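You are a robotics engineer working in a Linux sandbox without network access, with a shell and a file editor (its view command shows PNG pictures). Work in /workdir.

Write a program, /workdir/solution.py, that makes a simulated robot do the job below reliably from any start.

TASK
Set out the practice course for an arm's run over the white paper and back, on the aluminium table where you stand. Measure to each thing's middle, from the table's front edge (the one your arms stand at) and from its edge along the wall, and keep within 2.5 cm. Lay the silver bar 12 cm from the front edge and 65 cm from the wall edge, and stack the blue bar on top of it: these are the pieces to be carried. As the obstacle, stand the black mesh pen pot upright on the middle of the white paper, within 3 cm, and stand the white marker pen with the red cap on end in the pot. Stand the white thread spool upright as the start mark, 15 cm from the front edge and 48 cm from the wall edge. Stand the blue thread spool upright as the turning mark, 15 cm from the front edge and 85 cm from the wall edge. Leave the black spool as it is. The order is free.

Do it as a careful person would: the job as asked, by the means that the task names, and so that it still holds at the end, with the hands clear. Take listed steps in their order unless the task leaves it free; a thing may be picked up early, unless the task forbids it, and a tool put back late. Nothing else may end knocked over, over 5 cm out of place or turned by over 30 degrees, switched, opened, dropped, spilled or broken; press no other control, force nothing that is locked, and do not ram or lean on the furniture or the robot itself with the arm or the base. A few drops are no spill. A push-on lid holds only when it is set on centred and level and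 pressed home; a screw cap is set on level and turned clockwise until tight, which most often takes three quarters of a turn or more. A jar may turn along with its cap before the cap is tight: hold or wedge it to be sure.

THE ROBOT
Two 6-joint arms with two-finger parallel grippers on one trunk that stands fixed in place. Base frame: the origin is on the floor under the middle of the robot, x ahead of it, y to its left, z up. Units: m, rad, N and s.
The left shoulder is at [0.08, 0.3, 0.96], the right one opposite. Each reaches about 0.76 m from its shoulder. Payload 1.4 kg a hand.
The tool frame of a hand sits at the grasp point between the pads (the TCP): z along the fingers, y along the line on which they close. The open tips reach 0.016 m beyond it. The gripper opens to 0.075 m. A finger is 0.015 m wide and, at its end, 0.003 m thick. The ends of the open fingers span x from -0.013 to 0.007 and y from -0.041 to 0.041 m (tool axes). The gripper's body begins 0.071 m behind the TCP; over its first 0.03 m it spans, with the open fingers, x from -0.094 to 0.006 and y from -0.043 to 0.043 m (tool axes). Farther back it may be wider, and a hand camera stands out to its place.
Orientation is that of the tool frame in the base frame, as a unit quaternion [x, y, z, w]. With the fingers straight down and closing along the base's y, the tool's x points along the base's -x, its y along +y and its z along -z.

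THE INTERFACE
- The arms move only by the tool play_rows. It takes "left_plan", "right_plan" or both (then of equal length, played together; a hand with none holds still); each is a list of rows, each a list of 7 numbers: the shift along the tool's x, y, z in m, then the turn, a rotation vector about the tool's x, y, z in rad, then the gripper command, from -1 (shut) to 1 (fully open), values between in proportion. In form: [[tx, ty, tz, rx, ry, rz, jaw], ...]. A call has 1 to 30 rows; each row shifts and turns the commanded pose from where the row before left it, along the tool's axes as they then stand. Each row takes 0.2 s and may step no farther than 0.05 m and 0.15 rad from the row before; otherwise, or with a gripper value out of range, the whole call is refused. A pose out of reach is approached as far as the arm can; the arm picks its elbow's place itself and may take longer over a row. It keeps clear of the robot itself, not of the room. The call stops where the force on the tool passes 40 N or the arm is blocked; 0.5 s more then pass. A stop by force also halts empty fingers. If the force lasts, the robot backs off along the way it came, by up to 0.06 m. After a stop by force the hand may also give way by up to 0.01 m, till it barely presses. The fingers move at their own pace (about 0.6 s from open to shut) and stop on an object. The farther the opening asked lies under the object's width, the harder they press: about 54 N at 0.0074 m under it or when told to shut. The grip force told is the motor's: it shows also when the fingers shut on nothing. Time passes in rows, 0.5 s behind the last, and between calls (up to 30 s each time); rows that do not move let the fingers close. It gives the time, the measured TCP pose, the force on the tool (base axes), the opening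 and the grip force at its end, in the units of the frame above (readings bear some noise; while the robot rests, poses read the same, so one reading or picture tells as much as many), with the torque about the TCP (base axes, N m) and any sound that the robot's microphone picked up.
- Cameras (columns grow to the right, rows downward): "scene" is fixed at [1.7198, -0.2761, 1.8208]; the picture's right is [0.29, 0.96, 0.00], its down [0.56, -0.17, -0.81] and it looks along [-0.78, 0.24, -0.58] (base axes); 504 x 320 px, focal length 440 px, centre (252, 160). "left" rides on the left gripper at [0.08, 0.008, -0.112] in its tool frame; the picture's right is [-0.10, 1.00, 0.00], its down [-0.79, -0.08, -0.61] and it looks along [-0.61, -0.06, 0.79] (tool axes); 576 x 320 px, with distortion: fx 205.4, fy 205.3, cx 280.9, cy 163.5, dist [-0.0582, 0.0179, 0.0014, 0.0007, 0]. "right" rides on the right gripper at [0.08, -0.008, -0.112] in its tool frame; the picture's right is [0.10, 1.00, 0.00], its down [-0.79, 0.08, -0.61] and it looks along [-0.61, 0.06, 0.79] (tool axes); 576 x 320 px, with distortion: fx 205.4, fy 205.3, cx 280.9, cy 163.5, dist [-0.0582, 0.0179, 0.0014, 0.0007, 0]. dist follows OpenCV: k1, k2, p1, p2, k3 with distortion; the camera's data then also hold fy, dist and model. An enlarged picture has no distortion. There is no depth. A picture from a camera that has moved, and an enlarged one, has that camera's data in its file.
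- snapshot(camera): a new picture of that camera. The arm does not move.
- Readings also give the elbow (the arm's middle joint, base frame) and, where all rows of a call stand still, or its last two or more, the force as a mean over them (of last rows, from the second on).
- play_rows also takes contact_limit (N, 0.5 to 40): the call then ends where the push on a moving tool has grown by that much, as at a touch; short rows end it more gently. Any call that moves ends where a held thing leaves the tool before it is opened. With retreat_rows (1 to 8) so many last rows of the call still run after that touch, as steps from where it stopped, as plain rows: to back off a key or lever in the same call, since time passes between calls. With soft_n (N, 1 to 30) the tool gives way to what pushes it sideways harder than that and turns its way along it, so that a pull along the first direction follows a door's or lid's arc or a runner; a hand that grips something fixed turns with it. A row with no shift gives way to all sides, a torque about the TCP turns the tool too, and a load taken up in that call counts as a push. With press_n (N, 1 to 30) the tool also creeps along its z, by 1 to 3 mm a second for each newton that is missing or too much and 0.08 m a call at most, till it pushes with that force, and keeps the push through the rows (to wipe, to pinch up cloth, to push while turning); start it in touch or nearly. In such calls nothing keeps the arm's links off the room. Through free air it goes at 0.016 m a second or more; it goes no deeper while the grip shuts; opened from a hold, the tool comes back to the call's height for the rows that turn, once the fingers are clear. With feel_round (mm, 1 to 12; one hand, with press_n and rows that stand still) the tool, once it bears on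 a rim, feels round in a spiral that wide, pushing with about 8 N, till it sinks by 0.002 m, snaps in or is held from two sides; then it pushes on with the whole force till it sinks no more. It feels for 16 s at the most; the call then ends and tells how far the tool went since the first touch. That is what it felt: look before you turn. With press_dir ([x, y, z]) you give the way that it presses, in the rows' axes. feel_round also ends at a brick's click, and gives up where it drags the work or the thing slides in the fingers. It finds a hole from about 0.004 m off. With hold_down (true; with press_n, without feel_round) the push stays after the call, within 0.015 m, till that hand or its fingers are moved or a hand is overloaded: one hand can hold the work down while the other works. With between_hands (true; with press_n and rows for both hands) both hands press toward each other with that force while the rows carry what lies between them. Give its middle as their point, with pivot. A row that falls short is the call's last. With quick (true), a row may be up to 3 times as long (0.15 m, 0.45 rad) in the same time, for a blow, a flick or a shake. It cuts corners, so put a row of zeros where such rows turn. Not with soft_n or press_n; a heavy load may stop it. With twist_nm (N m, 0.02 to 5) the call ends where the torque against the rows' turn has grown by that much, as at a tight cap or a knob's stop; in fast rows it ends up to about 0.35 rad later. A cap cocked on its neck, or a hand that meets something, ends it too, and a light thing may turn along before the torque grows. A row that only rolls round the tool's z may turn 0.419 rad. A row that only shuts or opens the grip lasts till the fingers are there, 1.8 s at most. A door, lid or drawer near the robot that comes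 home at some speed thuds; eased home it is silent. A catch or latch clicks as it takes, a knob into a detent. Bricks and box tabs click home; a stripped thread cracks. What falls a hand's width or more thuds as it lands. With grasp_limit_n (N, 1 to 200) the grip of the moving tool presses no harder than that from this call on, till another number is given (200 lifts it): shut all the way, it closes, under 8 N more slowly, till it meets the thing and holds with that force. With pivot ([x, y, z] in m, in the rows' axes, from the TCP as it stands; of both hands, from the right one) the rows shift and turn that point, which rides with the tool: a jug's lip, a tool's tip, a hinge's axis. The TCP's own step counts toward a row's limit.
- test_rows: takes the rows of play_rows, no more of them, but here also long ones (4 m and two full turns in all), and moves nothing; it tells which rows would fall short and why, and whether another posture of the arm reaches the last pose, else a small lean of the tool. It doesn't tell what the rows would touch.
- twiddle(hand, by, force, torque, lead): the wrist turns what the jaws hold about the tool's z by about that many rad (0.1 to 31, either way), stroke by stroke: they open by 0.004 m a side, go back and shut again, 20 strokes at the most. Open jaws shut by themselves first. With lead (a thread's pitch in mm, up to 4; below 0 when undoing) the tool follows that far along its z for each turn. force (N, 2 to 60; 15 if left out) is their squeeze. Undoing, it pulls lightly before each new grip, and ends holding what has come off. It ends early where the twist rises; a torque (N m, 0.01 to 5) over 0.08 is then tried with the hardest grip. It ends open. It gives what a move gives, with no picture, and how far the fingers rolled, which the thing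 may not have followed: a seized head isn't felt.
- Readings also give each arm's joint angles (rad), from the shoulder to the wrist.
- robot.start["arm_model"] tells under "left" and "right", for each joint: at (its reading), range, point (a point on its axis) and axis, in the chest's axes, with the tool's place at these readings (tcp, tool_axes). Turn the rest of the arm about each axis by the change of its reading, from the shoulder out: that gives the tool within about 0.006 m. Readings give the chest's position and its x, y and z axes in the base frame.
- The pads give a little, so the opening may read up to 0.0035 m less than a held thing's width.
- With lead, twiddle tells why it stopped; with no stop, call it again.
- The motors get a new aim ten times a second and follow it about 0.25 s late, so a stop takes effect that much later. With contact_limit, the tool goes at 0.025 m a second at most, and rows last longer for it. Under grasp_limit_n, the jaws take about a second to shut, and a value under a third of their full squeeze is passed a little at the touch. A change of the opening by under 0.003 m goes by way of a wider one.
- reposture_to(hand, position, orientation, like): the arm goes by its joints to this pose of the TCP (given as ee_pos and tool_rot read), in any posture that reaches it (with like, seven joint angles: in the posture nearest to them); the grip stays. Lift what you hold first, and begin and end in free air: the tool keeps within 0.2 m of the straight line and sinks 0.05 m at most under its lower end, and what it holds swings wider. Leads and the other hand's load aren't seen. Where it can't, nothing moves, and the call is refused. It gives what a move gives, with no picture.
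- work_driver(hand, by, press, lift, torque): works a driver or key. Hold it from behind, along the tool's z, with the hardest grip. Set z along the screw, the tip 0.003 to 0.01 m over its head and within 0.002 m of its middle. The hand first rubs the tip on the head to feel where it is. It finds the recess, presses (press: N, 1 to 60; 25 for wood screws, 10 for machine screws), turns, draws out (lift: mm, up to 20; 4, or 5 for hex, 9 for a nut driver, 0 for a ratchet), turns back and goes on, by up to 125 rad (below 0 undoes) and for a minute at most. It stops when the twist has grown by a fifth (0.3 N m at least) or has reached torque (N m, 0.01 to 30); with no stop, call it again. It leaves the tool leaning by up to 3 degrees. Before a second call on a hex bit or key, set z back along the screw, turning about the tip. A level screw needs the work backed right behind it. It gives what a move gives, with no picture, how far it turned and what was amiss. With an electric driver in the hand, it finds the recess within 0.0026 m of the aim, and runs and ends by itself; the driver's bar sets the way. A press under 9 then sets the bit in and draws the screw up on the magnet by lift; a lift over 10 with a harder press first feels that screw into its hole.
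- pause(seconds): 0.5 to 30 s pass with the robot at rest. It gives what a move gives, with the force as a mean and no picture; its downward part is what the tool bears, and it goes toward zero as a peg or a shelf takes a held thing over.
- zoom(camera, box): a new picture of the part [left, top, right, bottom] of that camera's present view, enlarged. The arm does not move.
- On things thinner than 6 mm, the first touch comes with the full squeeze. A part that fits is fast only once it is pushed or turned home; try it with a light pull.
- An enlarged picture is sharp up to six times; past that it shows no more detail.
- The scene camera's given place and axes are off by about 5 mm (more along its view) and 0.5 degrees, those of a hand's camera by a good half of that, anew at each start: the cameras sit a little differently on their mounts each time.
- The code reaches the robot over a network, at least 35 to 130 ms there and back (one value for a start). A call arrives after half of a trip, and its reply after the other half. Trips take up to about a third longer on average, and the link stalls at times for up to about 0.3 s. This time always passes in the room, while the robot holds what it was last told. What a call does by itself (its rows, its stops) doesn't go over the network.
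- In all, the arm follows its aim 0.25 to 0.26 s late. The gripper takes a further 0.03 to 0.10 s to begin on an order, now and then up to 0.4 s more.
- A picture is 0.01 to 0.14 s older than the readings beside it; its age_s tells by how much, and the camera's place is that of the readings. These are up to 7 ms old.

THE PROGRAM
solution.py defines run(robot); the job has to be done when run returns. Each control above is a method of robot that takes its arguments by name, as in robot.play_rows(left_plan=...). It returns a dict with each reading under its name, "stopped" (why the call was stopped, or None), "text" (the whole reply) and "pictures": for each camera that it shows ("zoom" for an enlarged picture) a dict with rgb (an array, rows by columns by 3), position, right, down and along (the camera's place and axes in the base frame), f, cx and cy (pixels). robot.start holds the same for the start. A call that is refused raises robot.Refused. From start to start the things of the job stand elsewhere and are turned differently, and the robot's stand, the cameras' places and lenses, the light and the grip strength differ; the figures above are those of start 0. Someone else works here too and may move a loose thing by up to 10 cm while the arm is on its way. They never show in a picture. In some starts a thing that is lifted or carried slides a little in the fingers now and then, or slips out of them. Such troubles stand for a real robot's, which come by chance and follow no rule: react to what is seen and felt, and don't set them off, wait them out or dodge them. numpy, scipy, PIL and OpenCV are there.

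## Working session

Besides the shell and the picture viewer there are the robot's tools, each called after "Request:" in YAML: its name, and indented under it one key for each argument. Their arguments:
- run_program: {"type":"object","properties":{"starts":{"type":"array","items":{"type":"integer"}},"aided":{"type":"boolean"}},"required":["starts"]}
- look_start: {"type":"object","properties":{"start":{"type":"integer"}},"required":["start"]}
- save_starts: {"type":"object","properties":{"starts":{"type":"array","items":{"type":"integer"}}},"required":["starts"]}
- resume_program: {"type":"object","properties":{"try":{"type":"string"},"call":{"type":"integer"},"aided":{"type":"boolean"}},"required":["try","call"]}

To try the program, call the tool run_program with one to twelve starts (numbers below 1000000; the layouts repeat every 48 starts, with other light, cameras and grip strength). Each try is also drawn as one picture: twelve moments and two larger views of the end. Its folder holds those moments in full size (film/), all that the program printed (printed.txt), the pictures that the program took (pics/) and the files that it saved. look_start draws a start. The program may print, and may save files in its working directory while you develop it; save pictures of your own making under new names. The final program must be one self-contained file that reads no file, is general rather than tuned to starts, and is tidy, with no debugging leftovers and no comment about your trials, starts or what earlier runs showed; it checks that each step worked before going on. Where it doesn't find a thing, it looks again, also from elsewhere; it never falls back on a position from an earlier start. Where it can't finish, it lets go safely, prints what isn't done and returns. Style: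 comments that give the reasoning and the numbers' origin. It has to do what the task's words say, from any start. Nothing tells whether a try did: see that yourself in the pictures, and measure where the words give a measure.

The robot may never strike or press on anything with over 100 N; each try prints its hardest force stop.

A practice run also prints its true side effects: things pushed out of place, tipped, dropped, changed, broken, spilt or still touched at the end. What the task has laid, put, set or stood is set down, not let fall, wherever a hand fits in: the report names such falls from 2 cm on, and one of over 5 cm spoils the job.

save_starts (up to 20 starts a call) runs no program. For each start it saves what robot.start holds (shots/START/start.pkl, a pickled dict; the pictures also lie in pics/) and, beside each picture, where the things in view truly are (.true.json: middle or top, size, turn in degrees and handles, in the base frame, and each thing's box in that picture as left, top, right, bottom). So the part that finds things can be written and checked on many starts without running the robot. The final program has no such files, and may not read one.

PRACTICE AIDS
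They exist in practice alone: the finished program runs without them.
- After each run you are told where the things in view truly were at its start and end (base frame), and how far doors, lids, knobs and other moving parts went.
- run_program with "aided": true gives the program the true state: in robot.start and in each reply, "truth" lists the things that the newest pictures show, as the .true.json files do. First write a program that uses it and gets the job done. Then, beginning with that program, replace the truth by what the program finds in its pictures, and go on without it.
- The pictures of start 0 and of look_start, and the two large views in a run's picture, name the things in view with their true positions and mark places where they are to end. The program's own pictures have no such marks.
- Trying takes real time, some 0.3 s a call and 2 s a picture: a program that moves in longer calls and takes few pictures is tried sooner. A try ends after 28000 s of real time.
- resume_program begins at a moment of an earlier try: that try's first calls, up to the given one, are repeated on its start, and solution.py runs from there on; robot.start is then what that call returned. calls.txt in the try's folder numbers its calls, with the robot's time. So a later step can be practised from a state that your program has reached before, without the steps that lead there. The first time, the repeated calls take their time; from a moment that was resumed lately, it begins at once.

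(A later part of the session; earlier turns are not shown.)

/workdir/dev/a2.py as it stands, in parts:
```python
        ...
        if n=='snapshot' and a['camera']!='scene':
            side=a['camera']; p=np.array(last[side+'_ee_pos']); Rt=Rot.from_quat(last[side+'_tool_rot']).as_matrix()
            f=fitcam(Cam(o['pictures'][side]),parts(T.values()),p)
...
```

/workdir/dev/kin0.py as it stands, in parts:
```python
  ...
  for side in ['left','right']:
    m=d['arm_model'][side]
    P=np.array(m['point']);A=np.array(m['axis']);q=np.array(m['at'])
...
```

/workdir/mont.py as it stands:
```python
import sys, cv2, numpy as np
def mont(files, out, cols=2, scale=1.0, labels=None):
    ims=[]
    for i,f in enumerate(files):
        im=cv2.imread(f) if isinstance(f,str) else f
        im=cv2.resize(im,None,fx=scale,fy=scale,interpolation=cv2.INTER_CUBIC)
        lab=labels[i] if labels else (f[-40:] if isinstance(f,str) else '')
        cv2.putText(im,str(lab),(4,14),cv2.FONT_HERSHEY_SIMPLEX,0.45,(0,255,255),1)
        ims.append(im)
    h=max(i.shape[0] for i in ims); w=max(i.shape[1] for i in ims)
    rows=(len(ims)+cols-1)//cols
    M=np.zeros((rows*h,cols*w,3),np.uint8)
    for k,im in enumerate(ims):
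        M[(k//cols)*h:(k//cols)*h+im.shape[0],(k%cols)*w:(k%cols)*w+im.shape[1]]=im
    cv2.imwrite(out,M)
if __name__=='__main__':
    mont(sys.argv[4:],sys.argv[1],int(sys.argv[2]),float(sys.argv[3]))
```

View /workdir/view/a.png

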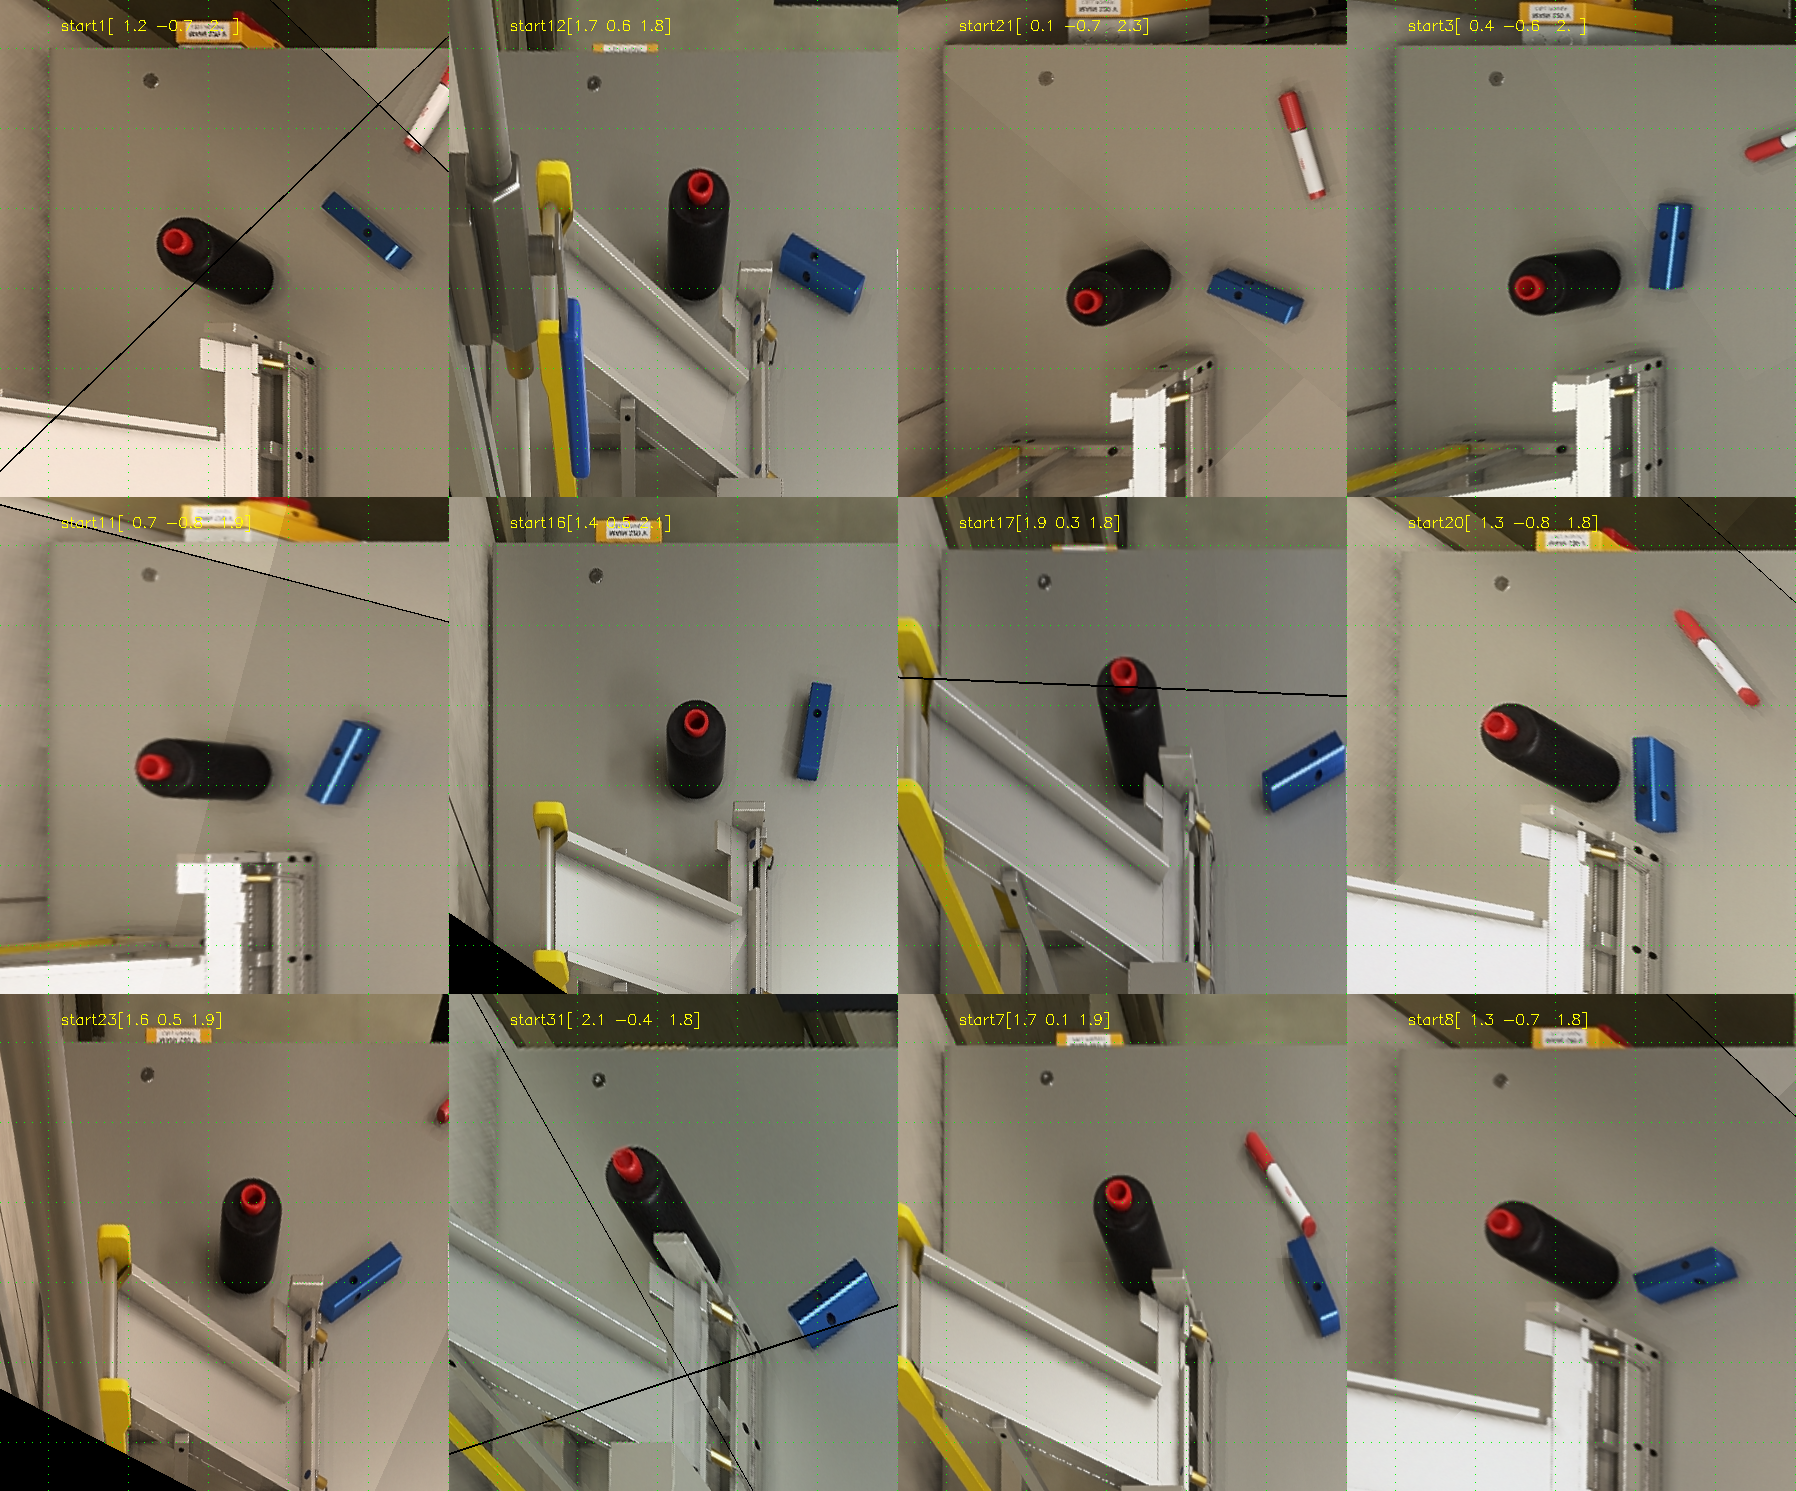

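```bash
cd /workdir
mkdir -p src; cat > src/p1_model.py <<'E'
"""Set out the practice course on the aluminium table.

The scene camera maps the table and the things on it.  A few pictures from the hand cameras
then tie that map to the arms, whose readings are some degrees off.  From there on the program
loops: look, choose a move that brings the course nearer to done, carry it out, look again.

Units are m, rad, N and s, in the robot's base frame.
"""
from dataclasses import dataclass, replace

import cv2
import numpy as np
from scipy.optimize import least_squares
from scipy.spatial.transform import Rotation

DEG = np.pi / 180
UP = np.array([0.0, 0.0, 1.0])

# ---------------------------------------------------------------------------- the workplace

TABLE_Z = 0.85            # height of the table top
TABLE_WIDTH = 1.196       # from the wall edge to the free edge, where the monitor's desk begins

# The task's measures: (from the front edge, from the wall edge).
MARKS = {"silver bar": (0.12, 0.65), "white spool": (0.15, 0.48), "blue spool": (0.15, 0.85)}

# The bar feeder is bolted to the table.  Boxes round its channel and its chute, as
# (from the front edge: least, most; from the wall edge: least, most; height).
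FEEDER = [(0.38, 1.0, 0.25, 0.345, 0.11), (0.47, 1.0, 0.0, 0.27, 0.32)]


# ---------------------------------------------------------------------------- geometry

def turn(axis, angle):
    """Rotation matrices about base axis 0, 1 or 2, for an angle or an array of angles."""
    angle = np.asarray(angle, float)
    i, j = (axis + 1) % 3, (axis + 2) % 3
    matrix = np.zeros(angle.shape + (3, 3))
    matrix[..., axis, axis] = 1
    matrix[..., i, i] = matrix[..., j, j] = np.cos(angle)
    matrix[..., j, i] = np.sin(angle)
    matrix[..., i, j] = -np.sin(angle)
    return matrix


def rotation(vector):
    return Rotation.from_rotvec(vector).as_matrix()


def wrap(angle, period=2 * np.pi):
    return (angle + period / 2) % period - period / 2


def unit(vectors):
    return vectors / (np.linalg.norm(vectors, axis=-1, keepdims=True) + 1e-12)


def heading(yaw):
    return np.stack([np.cos(yaw), np.sin(yaw), np.zeros_like(yaw)], -1)


def grid(*axes):
    """All combinations of the given values, one to a row."""
    return np.stack(np.meshgrid(*axes, indexing="ij"), -1).reshape(-1, len(axes))


def lathe(*profile, count=32):
    """Corners of a round solid about z, from (radius, z) pairs."""
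    circle = heading(np.linspace(0, 2 * np.pi, count, endpoint=False))
    return np.vstack([radius * circle + z * UP for radius, z in profile])


def cuboid(*size):
    return grid(*[(-length / 2, length / 2) for length in size])


@dataclass(frozen=True)
class Table:
    """The corner where the front edge meets the wall edge, and the way the table runs back."""
    corner: np.ndarray
    yaw: float

    def point(self, front, wall, height=0.0):
        front, wall, height = (np.asarray(v, float)[..., None] for v in (front, wall, height))
        return (self.corner + front * heading(self.yaw) + wall * heading(self.yaw - np.pi / 2)
                + height * UP)

    def measure(self, points):
        """(from the front edge, from the wall edge, height) of points."""
        return (points - self.corner) @ turn(2, self.yaw) * [1, -1, 1]


# ---------------------------------------------------------------------------- the things

@dataclass(frozen=True)
class Shape:
    """A thing's measures, about its middle, with z along its length (towards top or cap).

    parts are convex pieces as (colour cue, corners, number of outline points to look at);
    the first part is the one by which the thing is spotted.  rests are the ways in which it
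    can come to rest on the table: True for lying, False for standing.
    """
    radius: float
    length: float
    parts: tuple
    rests: tuple
    square: bool = False


def spool(radius, cue):
    """90 mm high: thread that narrows a little to a shoulder, and a red core that stands out."""
    core = lathe((0.0125, 0.038), (0.0138, 0.0415), (0.013, 0.045))
    thread = lathe((radius - 0.004, -0.044), (radius, -0.038), (radius - 0.002, 0.026),
                   (radius - 0.005, 0.033), (0.014, 0.038))
    return Shape(radius, 0.09, (("red", core, 20), (cue, thread, 44)), (False, True))


BAR = cuboid(0.025, 0.025, 0.105)
SHAPES = {
    "paper": Shape(0.177, 0.0, (("paper", cuboid(0.216, 0.279, 0.0), 80),), (False,), True),
    "black spool": spool(0.0355, "dark"),
    "blue spool": spool(0.0225, "blue"),
    "blue bar": Shape(0.0125, 0.105, (("blue", BAR, 48),), (True,), True),
    "marker": Shape(0.009, 0.135, (
        ("red", lathe((0.009, 0.022), (0.009, 0.064), (0.006, 0.0675)), 24),
        ("red", lathe((0.0075, -0.0675), (0.008, -0.06)), 10),
        ("any", lathe((0.008, -0.06), (0.0083, 0.021)), 28)), (True,)),
    "white spool": spool(0.0285, "any"),
    "pot": Shape(0.04, 0.098, (
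        ("dark", lathe((0.039, -0.049), (0.039, -0.041)), 36),
        ("dark", lathe((0.04, 0.044), (0.04, 0.049)), 36)), (False, True)),
    # Bare metal mirrors the room, so its faces have no colour of their own; the edges round
    # its upper face are the sharpest.
    "silver bar": Shape(0.0125, 0.105, (("any", BAR[BAR[:, 0] < 0], 36), ("any", BAR, 40)),
                        (True,), True),
}


@dataclass(frozen=True)
class Thing:
    """Where a thing is.  A lying thing's length points along yaw."""
    name: str
    centre: np.ndarray
    yaw: float
    lying: bool

    @property
    def shape(self):
        return SHAPES[self.name]

    @property
    def axes(self):
        return turn(2, self.yaw) @ turn(1, np.pi / 2 if self.lying else 0.0)

    def parts(self):
        return [(cue, corners @ self.axes.T + self.centre, count)
                for cue, corners, count in self.shape.parts]

    def corners(self):
        return np.vstack([corners for _, corners, _ in self.parts()])

    def shifted(self, step):
        """Moved by (x, y, yaw) and, where given, z."""
        rise = step[3] if len(step) > 3 else 0.0
        return replace(self, centre=self.centre + [step[0], step[1], rise], yaw=self.yaw + step[2])


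def resting(name, place, yaw, lying):
    """The thing at rest on the table at place (x, y)."""
    shape = SHAPES[name]
    height = shape.radius if lying else shape.length / 2
    return Thing(name, np.array([place[0], place[1], TABLE_Z + height]), yaw, lying)


# ---------------------------------------------------------------------------- the arms

# Links as robot.start["arm_model"] gives them: a turntable, three joints with parallel axes,
# then a wrist whose two axes meet at WRIST (tool axes, from the TCP).
SHOULDER_OUT, SHOULDER_Z = 0.02, 0.96
UPPER_ARM, FOREARM, WRIST_LINK = 0.264, 0.2522, 0.074
ELBOW_STRAIGHT = 0.2403   # the elbow's reading with the arm stretched
WRIST = np.array([-0.044, 0.0, -0.1663])
FINGERS_DOWN = np.diag([-1.0, 1.0, -1.0])
JOINTS = [0, 1, 3, 4, 5, 6]   # the readings list a seventh joint that this arm lacks
OPENING = 0.075


def tool_axes(yaw, tilt):
    """Tool axes with the closing line level: the fingers lean by tilt from down towards yaw."""
    return turn(2, yaw) @ turn(1, -np.asarray(tilt)) @ FINGERS_DOWN


class Arm:
    """Kinematics of one arm.  A joint's true angle is its reading plus its offset."""

    def __init__(self, side, model):
        self.side = side
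        self.sign = 1 if side == "left" else -1     # the arms are mirror images
        self.foot = np.array([*model["point"][0][:2], 0.0])
        self.limits = np.array(model["range"])[JOINTS]
        self.offsets = np.zeros(6)
        self.mount = np.zeros(6)    # the hand camera's turn and shift on its mount, tool axes

    def links(self, angles):
        """Places of the shoulder, the elbow, the forearm's end and the wrist."""
        outward = heading(-self.sign * angles[..., 0])
        pitch = np.cumsum(angles[..., 1:4], -1) - [0, ELBOW_STRAIGHT, 0]
        places = [self.foot + SHOULDER_OUT * outward + SHOULDER_Z * UP]
        for i, length in enumerate((UPPER_ARM, FOREARM, WRIST_LINK)):
            lean = pitch[..., i, None]
            places.append(places[-1] + length * (np.sin(lean) * outward + np.cos(lean) * UP))
        return places

    def forward(self, angles):
        """TCP and tool axes for joint angles."""
        axes = (turn(2, -self.sign * angles[..., 0]) @ turn(1, angles[..., 1:4].sum(-1) - np.pi)
                @ turn(0, self.sign * (angles[..., 4] - np.pi / 2))
                @ turn(2, self.sign * angles[..., 5]) @ FINGERS_DOWN)
        return self.links(angles)[-1] - axes @ WRIST, axes

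    def inverse(self, tcp, axes):
        """Joint angles for tool poses, and the slack left in the tightest joint (below 0: none)."""
        wrist = tcp + axes @ WRIST - self.foot
        bearing = np.arctan2(wrist[..., 1], wrist[..., 0])
        local = turn(2, -bearing) @ axes @ FINGERS_DOWN
        pitch = np.arctan2(local[..., 0, 2], local[..., 2, 2]) + np.pi
        out = np.hypot(wrist[..., 0], wrist[..., 1]) - SHOULDER_OUT - WRIST_LINK * np.sin(pitch)
        high = wrist[..., 2] - SHOULDER_Z - WRIST_LINK * np.cos(pitch)
        cosine = (out ** 2 + high ** 2 - UPPER_ARM ** 2 - FOREARM ** 2) / (2 * UPPER_ARM * FOREARM)
        bend = np.arccos(np.clip(cosine, -1, 1))
        shoulder = np.arctan2(out, high) - np.arctan2(FOREARM * np.sin(bend),
                                                      UPPER_ARM + FOREARM * np.cos(bend))
        angles = np.stack([
            -self.sign * bearing, shoulder, bend + ELBOW_STRAIGHT,
            wrap(pitch - shoulder - bend - ELBOW_STRAIGHT),
            np.pi / 2 - self.sign * np.arcsin(np.clip(local[..., 1, 2], -1, 1)),
            self.sign * np.arctan2(local[..., 1, 0], local[..., 1, 1])], -1)
        reading = angles - self.offsets
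        slack = np.minimum(reading - self.limits[:, 0], self.limits[:, 1] - reading).min(-1)
        # An elbow within 0.2 rad of straight adds under 3 mm of reach and follows poorly.
        return angles, np.minimum(slack, np.minimum(bend, bend - self.offsets[2]) - 0.2)

    def read(self, reply):
        """TCP and tool axes as the motors tell them."""
        return (np.array(reply[self.side + "_ee_pos"]),
                Rotation.from_quat(reply[self.side + "_tool_rot"]).as_matrix())

    def true(self, tcp, axes):
        """Where the tool truly is when it reads as given."""
        return self.forward(self.inverse(tcp, axes)[0] + self.offsets)

    def command(self, tcp, axes):
        """What the tool must read to be truly as given."""
        return self.forward(self.inverse(tcp, axes)[0] - self.offsets)
E
cat > src/p2_vision.py <<'E'


# ---------------------------------------------------------------------------- pictures

# The step across an outline that counts as a full match, for each colour cue.
FULL_CONTRAST = {"red": 0.2, "blue": 0.15, "dark": 0.35, "paper": 0.12, "any": 0.12}

# Convex pieces of the gripper, in tool axes, measured in enlarged scene pictures.  A finger is a
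# three-cornered plate; its corners are (x, thickness outward from its inner face, z).
FINGER = np.array([(x, y * thick, z) for x, z, thick in (
    (0.0076, 0.016, 0.003), (-0.005, 0.016, 0.003), (-0.047, -0.035, 0.013),
    (0.0076, -0.071, 0.029), (-0.094, -0.05, 0.029), (-0.094, -0.071, 0.029)) for y in (0, 1)])
PALM = grid((-0.094, 0.008), (-0.05, 0.05), (-0.11, -0.058))


def fingers(opening):
    return [(FINGER + [0, opening / 2, 0]) * [1, side, 1] for side in (-1, 1)]


def sample(image, pixels):
    """Interpolated values of an image at an array of (column, row) pairs."""
    flat = pixels.reshape(-1, 2).astype(np.float32)
    padded = np.resize(flat, (len(flat) // 1024 + 1, 1024, 2))    # remap wants a 2-D block
    values = cv2.remap(image, padded, None, cv2.INTER_LINEAR, borderMode=cv2.BORDER_REPLICATE)
    return values.reshape(-1, *image.shape[2:])[:len(flat)].reshape(
        pixels.shape[:-1] + image.shape[2:])


def outline(corners, eye, count):
    """Evenly spaced points on a convex solid's outline as seen from eye, with its tangents."""
    rays = corners - eye
    ahead = unit(rays.mean(0))
    across = unit(np.cross(ahead, np.eye(3)[np.abs(ahead).argmin()]))
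    flat = rays @ np.stack([across, np.cross(ahead, across)], 1) / (rays @ ahead)[:, None]
    hull = cv2.convexHull(flat.astype(np.float32), returnPoints=False)[:, 0]
    hull = np.r_[hull, hull[0]]
    walked = np.r_[0, np.cumsum(np.linalg.norm(np.diff(flat[hull], axis=0), axis=1))]
    stops = (np.arange(count) + 0.5) / count * walked[-1]
    side = np.searchsorted(walked, stops) - 1
    share = (stops - walked[side]) / (walked[side + 1] - walked[side])
    along = corners[hull[side + 1]] - corners[hull[side]]
    return corners[hull[side]] + share[:, None] * along, unit(along)


class View:
    """A picture with its camera.  place and axes are the best known; given holds the told ones."""

    def __init__(self, picture):
        self.rgb = np.asarray(picture["rgb"], np.float32)
        self.size = np.array(self.rgb.shape[1::-1])
        axes = np.stack([picture["right"], picture["down"], picture["along"]], 1)
        self.given = np.array(picture["position"], float), Rotation.from_matrix(axes).as_matrix()
        self.place, self.axes = self.given
        self.focal = np.array([picture["f"], picture.get("fy", picture["f"])])
        self.middle = np.array([picture["cx"], picture["cy"]])
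        self.distortion = picture.get("dist")
        self.blind = np.zeros(self.rgb.shape[:2], np.uint8)
        self.cues = {}

    def cue(self, name, blur=0.7):
        """A map of how red, blue, dark or paper-like the picture is.

        All are ratios, so that exposure drops out, and only their steps are used, so that a
        colour cast drops out too.  12 grey levels are added to calm the grain in the dark.
        """
        if (name, blur) not in self.cues:
            image = cv2.GaussianBlur(self.rgb, (0, 0), 0.7) + 12
            red, green, blue = image.transpose(2, 0, 1)
            if name == "red":       # orange and yellow have far more green than blue
                values = np.maximum(red - green - np.abs(green - blue), 0) / (red + green)
            elif name == "blue":
                values = np.maximum((blue - red) / (blue + red), -0.05)
            elif name == "dark":
                values = -np.log(red + green + blue)
            elif name == "paper":   # lighter than the table, and bluer even than its glare
                values = 2 * np.log(blue / green) + 0.5 * np.log(green)
            else:
                values = np.log(image) / np.sqrt(3, dtype=np.float32)
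            self.cues[name, blur] = cv2.GaussianBlur(values, (0, 0), blur) if blur > 1 else values
        return self.cues[name, blur]

    def contrast(self, name, inside, outside, blur=0.7):
        """The step of a cue from pixels inside an outline to pixels outside; 1 is a full match."""
        step = sample(self.cue(name, blur), inside) - sample(self.cue(name, blur), outside)
        return (np.linalg.norm(step, axis=-1) if name == "any" else step) / FULL_CONTRAST[name]

    def pixels(self, points, place=None, axes=None):
        if place is None:
            place, axes = self.place, self.axes
        local = (points - place) @ axes
        flat = local[..., :2] / np.maximum(local[..., 2:], 1e-3)
        if self.distortion is not None:     # OpenCV's model, held steady outside the picture
            k1, k2, p1, p2, k3 = self.distortion
            x, y = flat[..., 0], flat[..., 1]
            r2 = np.minimum(x * x + y * y, 4)
            gain = 1 + r2 * (k1 + r2 * (k2 + r2 * k3))
            flat = np.stack([x * gain + 2 * p1 * x * y + p2 * (r2 + 2 * x * x),
                             y * gain + p1 * (r2 + 2 * y * y) + 2 * p2 * x * y], -1)
        return flat * self.focal + self.middle

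    def in_front(self, points):
        return ((points - self.place) @ self.axes[:, 2]).min() > 0.015

    def clear(self, pixels, hidden):
        """Whether pixels lie in the picture and are not marked in hidden."""
        return ((pixels > 1) & (pixels < self.size - 2)).all(-1) & (sample(hidden, pixels) == 0)

    def cover(self, mask, corners, grow):
        """Mark a convex solid in mask, with grow pixels to spare."""
        if self.in_front(corners):
            hull = cv2.convexHull(np.clip(self.pixels(corners), -3000, 3000).astype(np.float32))
            hull = np.round(hull).astype(np.int32)
            cv2.fillConvexPoly(mask, hull, 1)
            cv2.polylines(mask, [hull], True, 1, 2 * grow + 1)

    def hidden_by(self, others, behind=None):
        """Mask of the pixels that are blind or show other things (those before behind, if given)."""
        mask = self.blind.copy()
        for other in others:
            nearer = behind is None or (np.linalg.norm(other.centre - self.place)
                                        < np.linalg.norm(behind.centre - self.place))
            if nearer and other.name != "paper":
                self.cover(mask, other.corners(), 1)
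        return mask

    def traced(self, corners, count):
        """Points on a solid's outline, their pixels and the outward normals there."""
        points, tangents = outline(corners, self.place, count)
        pixels = self.pixels(points)
        normals = unit(self.pixels(points + 1e-4 * tangents) - pixels)[:, ::-1] * [1, -1]
        normals *= np.sign(((pixels - pixels.mean(0)) * normals).sum())
        return points, pixels, normals


class HandView(View):
    """A hand camera's picture, with the readings that it was taken at."""

    def __init__(self, picture, arm, reply):
        super().__init__(picture)
        self.arm = arm
        self.tcp, tool = arm.read(reply)
        self.angles = arm.inverse(self.tcp, tool)[0]
        self.mounted = tool.T @ (self.place - self.tcp), tool.T @ self.axes
        # The mount is up to 3 mm off, which is 6 pixels at the fingers.
        for piece in fingers(reply[arm.side + "_grip_width"]) + [PALM]:
            self.cover(self.blind, piece @ tool.T + self.tcp, 6)
        self.place, self.axes = self.camera(arm.offsets, arm.mount)

    def camera(self, offsets, mount):
        tcp, tool = self.arm.forward(self.angles + offsets)
        return (tcp + tool @ (self.mounted[0] + mount[3:]),
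                tool @ rotation(mount[:3]) @ self.mounted[1])


def stitch(pictures):
    """One picture from equally enlarged ones.  Their exposures differ, so the seams are faded."""
    middles = np.array([[p["cx"], p["cy"]] for p in pictures])
    middle = middles.max(0)
    height, width = pictures[0]["rgb"].shape[:2]
    size = tuple(np.ceil(middle - middles.min(0) + [width, height]).astype(int))
    rows, columns = np.ogrid[:height, :width]
    fade = (np.minimum(rows + 1, height - rows).clip(0, 30)
            * np.minimum(columns + 1, width - columns).clip(0, 30))[..., None]
    total = 0
    for picture, own in zip(pictures, middles):
        scale = pictures[0]["f"] / picture["f"]
        weighed = np.dstack([picture["rgb"] * fade, fade]).astype(np.float32)
        total = total + cv2.warpAffine(weighed, np.c_[scale * np.eye(2), middle - scale * own], size)
    view = View({**pictures[0], "cx": middle[0], "cy": middle[1],
                 "rgb": total[..., :3] / np.maximum(total[..., 3:], 1e-3)})
    view.blind = cv2.dilate((total[..., 3] < 0.5).astype(np.uint8), np.ones((13, 13), np.uint8))
    return view


# ---------------------------------------------------------------------------- finding things

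@dataclass
class Edges:
    """Edges found for a thing's outline: its points (own axes), and pixels and normals seen."""
    points: np.ndarray
    pixels: np.ndarray
    normals: np.ndarray
    support: float      # share of the visible outline that has an edge right at it
    visible: float      # share of the outline that is in view

    def misfit(self, view, thing, place=None, axes=None):
        """How many pixels each edge lies off the outline."""
        points = self.points @ thing.axes.T + thing.centre
        return ((view.pixels(points, place, axes) - self.pixels) * self.normals).sum(1)


def find_edges(view, thing, hidden, reach):
    """Seek the thing's edges across its expected outline, up to reach pixels either way."""
    steps = np.arange(-reach, reach + 0.01, 0.5)
    found, supports, visibles = [(np.zeros((0, 3)), np.zeros((0, 2)), np.zeros((0, 2)))], [], []
    for cue, corners, count in thing.parts():
        if not view.in_front(corners):
            visibles.append(0.0)
            continue
        points, pixels, normals = view.traced(corners, count)
        across = normals[:, None]
        line = pixels[:, None] + steps[:, None] * across
        strength = view.contrast(cue, line - across, line + across)
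        best = (strength.clip(0, 3) * np.exp(-0.5 * (steps / reach) ** 2)).argmax(1)
        best = best.clip(1, len(steps) - 2)
        rows = np.arange(count)
        for _ in range(2):      # the nearness weight must not pull the edge off its crest
            best += np.sign(strength[rows, best + 1] - strength[rows, best - 1]).astype(int) * (
                np.maximum(strength[rows, best + 1], strength[rows, best - 1]) > strength[rows, best])
            best = best.clip(1, len(steps) - 2)
        before, peak, after = (strength[rows, best + i] for i in (-1, 0, 1))
        offset = steps[best] + (0.25 * (after - before)
                                / np.maximum(2 * peak - before - after, 1e-6)).clip(-0.5, 0.5)
        edge = pixels + offset[:, None] * normals
        visible = view.clear(pixels, hidden) & view.clear(edge + normals, hidden)
        good = visible & (peak > 0.3) & (peak >= np.maximum(before, after))
        found.append(((points[good] - thing.centre) @ thing.axes, edge[good], normals[good]))
        visibles.append(visible.mean())
        supports.append((good & (np.abs(offset) < 2)).mean())
    return Edges(*map(np.vstack, zip(*found)), sum(supports) / max(sum(visibles), 1e-6),
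                 float(np.mean(visibles)))


def refine(view, thing, hidden, reach=7):
    """Slide and turn a thing on the table till its outline lies on the picture's edges."""
    for pixels in (reach, 0.7 * reach, 4, 3):
        edges = find_edges(view, thing, hidden, pixels)
        if len(edges.points) < 10:
            break
        # The weak pull on the step holds whatever the picture leaves free, like a spool's yaw.
        fit = least_squares(
            lambda step: np.r_[edges.misfit(view, thing.shifted(step)), step / [0.02, 0.02, 0.3]],
            np.zeros(3), loss="cauchy", f_scale=max(0.8, pixels / 4), x_scale=[0.01, 0.01, 0.2])
        thing = thing.shifted(fit.x * [1, 1, thing.lying or thing.shape.square])
    return thing, find_edges(view, thing, hidden, 3)


def search(view, name, hidden, area):
    """Try a thing at all places that area admits, in all its rests; give the best few."""
    shape = SHAPES[name]
    spacing, blur, turn_step = (0.008, 4, 4 * DEG) if name == "paper" else (0.004, 2, 7.5 * DEG)
    places = grid(np.arange(0.2, 0.95, spacing), np.arange(-0.6, 0.8, spacing), [TABLE_Z])
    places = places[area(places)]
    # Skip the places where the thing's first part would fall on plain table.
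    cue = shape.parts[0][0]
    if cue == "any":
        lively = cv2.GaussianBlur(np.abs(view.cue("dark") - view.cue("dark", 3)), (0, 0), 5) * 4
    else:
        lively = view.cue(cue, blur) - view.cue(cue, 15 * blur)
    lively = (lively > 0.25 * FULL_CONTRAST[cue]).astype(np.uint8) * (hidden == 0)
    # An outline changes little while the thing stays within a cell of 0.15 m.
    cells = np.unique(np.floor(places / 0.15), axis=0, return_inverse=True)[1].ravel()
    tried = []
    for lying in shape.rests:
        span = np.pi if shape.square else 2 * np.pi if lying else turn_step
        for yaw in np.arange(0, span - 1e-6, turn_step):
            model = resting(name, (0, 0), yaw, lying)
            shifts = places * [1, 1, 0]
            spots = view.pixels(shifts + model.parts()[0][1].mean(0))
            likely = view.clear(spots, 1 - lively)
            for cell in np.unique(cells[likely]):
                batch = shifts[likely & (cells == cell)]
                score = 0
                for cue, corners, count in model.parts():
                    points, _, normals = view.traced(corners + batch.mean(0), count // 2)
                    pixels = view.pixels(points + (batch - batch.mean(0))[:, None])
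                    match = view.contrast(cue, pixels - 1.6 * blur * normals,
                                          pixels + 1.6 * blur * normals, blur)
                    score = score + np.where(view.clear(pixels, hidden), np.tanh(match), 0.2).mean(1)
                tried.append((score.max(), resting(name, batch[score.argmax()], yaw, lying)))
    picks = []
    for _, thing in sorted(tried, key=lambda pair: -pair[0]):
        if len(picks) < 8 and not any(
                pick.lying == thing.lying and np.linalg.norm(pick.centre - thing.centre) < 0.01
                and abs(wrap(pick.yaw - thing.yaw)) < 0.2 for pick in picks):
            picks.append(thing)
    return picks


def trust(edges):
    """How well a fit is borne out, from 0 to 1; a thing that is mostly hidden is trusted less."""
    return edges.support * min(1.0, edges.visible / 0.5)


def locate(view, name, others, area, expected=None):
    """Find a thing: first where it is expected, else anywhere.  None if it is not to be seen."""
    def fitted(thing):
        thing, edges = refine(view, thing, view.hidden_by(others, None if name == "paper" else thing))
        return trust(edges), thing

    best = fitted(expected) if expected else (0.0, None)
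    if best[0] < 0.75:
        for guess in search(view, name, view.hidden_by(others), area):
            worth, thing = fitted(guess)
            # Two things cannot share a place: a like outline there is the other thing's.
            taken = name != "paper" and any(
                np.linalg.norm((thing.centre - other.centre)[:2]) < 0.7 * (
                    thing.shape.radius + other.shape.radius)
                for other in others if other.name != "paper")
            if worth > best[0] + 0.02 and not taken:
                best = worth, thing
    return best if best[0] >= 0.55 else (best[0], None)
E
cat > dev/data.py <<'E'
import sys,pickle,glob,time,numpy as np,cv2
sys.path.insert(0,'/workdir')
from mont import mont
src=''.join(open(f).read() for f in sorted(glob.glob('/workdir/src/p*.py')))
exec(compile(src,'src','exec'))
np.set_printoptions(precision=3,suppress=True,linewidth=170)
def tname(t):
    n=t['name']
    if n=='part-used thread spool': return 'white spool' if t['size'][0]>.05 or t['size'][1]>.05 else 'blue spool'
    return {'raw aluminium bar':'silver bar','aluminium table top':'table','finished anodised bar':'blue bar','pen pot':'pot','sheet of paper':'paper','marker pen':'marker','thread spool':'black spool'}.get(n)
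def things_of(truth):
    o={}
    for t in truth:
        n=tname(t)
        if n is None: continue
        if n=='table': o[n]=Table(np.array([t['top'][0]-.5095,t['top'][1]+.598,.85]),0.); continue
        yaw=np.radians(t.get('yaw') or 0)+(np.pi/2 if 'bar' in n else 0)
        if n=='paper': c=np.array(t['corners']); yaw=np.arctan2(*(c[1]-c[0])[1::-1])-np.pi/2
        o[n]=resting(n,t['centre'],yaw,n in('marker','blue bar','silver bar'))
    return o
def load(run):
    log=pickle.load(open(run+'/log.pkl','rb')); tiles=[];close=[];hands=[];prev=None;last=None;T=None
    arms={s:Arm(s,log[0][2]['arm_model'][s]) for s in('left','right')}
    for n,a,o in log:
        if n=='note': prev=a; continue
        if 'left_ee_pos' in o: last=o
        if n=='snapshot' and a['camera']=='scene': T=things_of(o['truth'])
        elif n=='snapshot': hands.append((o['pictures'][a['camera']],arms[a['camera']],last))
        if n=='zoom': (tiles if prev=='tile' else close).append(o['pictures']['zoom'])
    return tiles,close,hands,T,arms
def draw(view,things,scale=1):
    im=cv2.resize(view.rgb[...,::-1].clip(0,255).astype(np.uint8),None,fx=scale,fy=scale,interpolation=cv2.INTER_CUBIC)
    for t in things:
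        for cue,c,n in t.parts():
            if view.in_front(c):
                for u in view.traced(c,n)[1]:
                    if np.abs(u).max()<5000: cv2.circle(im,tuple(np.round((u+.5)*scale-.5).astype(int)),0 if scale<2 else 1,(0,255,0),-1)
    return im
RUNS=sorted(glob.glob('/workdir/runs/00[56]_start*'))
E
cat > dev/t1.py <<'E'
from data import *
ims=[]
for run in RUNS:
    tiles,close,hands,T,arms=load(run); v=stitch(tiles); found={}; line=run[-7:]; t0=time.time()
    area=lambda P:(P[:,0]>.3)&(P[:,0]<.85)&(P[:,1]>-.5)&(P[:,1]<.6)
    for n in SHAPES:
        w,t=locate(v,n,list(found.values()),area)
        if t is None: line+=f' | {n} NONE {w:.2f}'; continue
        found[n]=t; line+=f" | {n[:7]} {w:.2f} {(1000*(t.centre-T[n].centre))[:2].round().astype(int)}"+(f"{np.degrees(wrap(t.yaw-T[n].yaw,2*np.pi if n=='marker' else np.pi)):.0f}" if t.lying or n=='paper' else '')
    print(line,f'{time.time()-t0:.1f}s',flush=True)
    if run[-2:] in('17','11'):
        for c in close:
            z=View(c); k=min(found.values(),key=lambda t:np.linalg.norm(z.pixels(t.centre)-[252,160])+1000*(t.name=='paper')); u=z.pixels(k.centre).astype(int)*2
            ims.append(draw(z,[k],2)[max(0,u[1]-190):u[1]+190,max(0,u[0]-190):u[0]+190])
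mont(ims,'/workdir/view/a.png',5,1)
E
cd dev; python3 t1.py
```

```text
Traceback (most recent call last):
  File "/workdir/dev/t1.py", line 9, in <module>
    found[n]=t; line+=f" | {n[:7]} {w:.2f} {(1000*(t.centre-T[n].centre))[:2].round().astype(int)}"+(f"{np.degrees(wrap(t.yaw-T[n].yaw,2*np.pi if n=='marker' else np.pi)):.0f}" if t.lying or n=='paper' else '')
                                                            ~^^^
KeyError: 'black spool'
```

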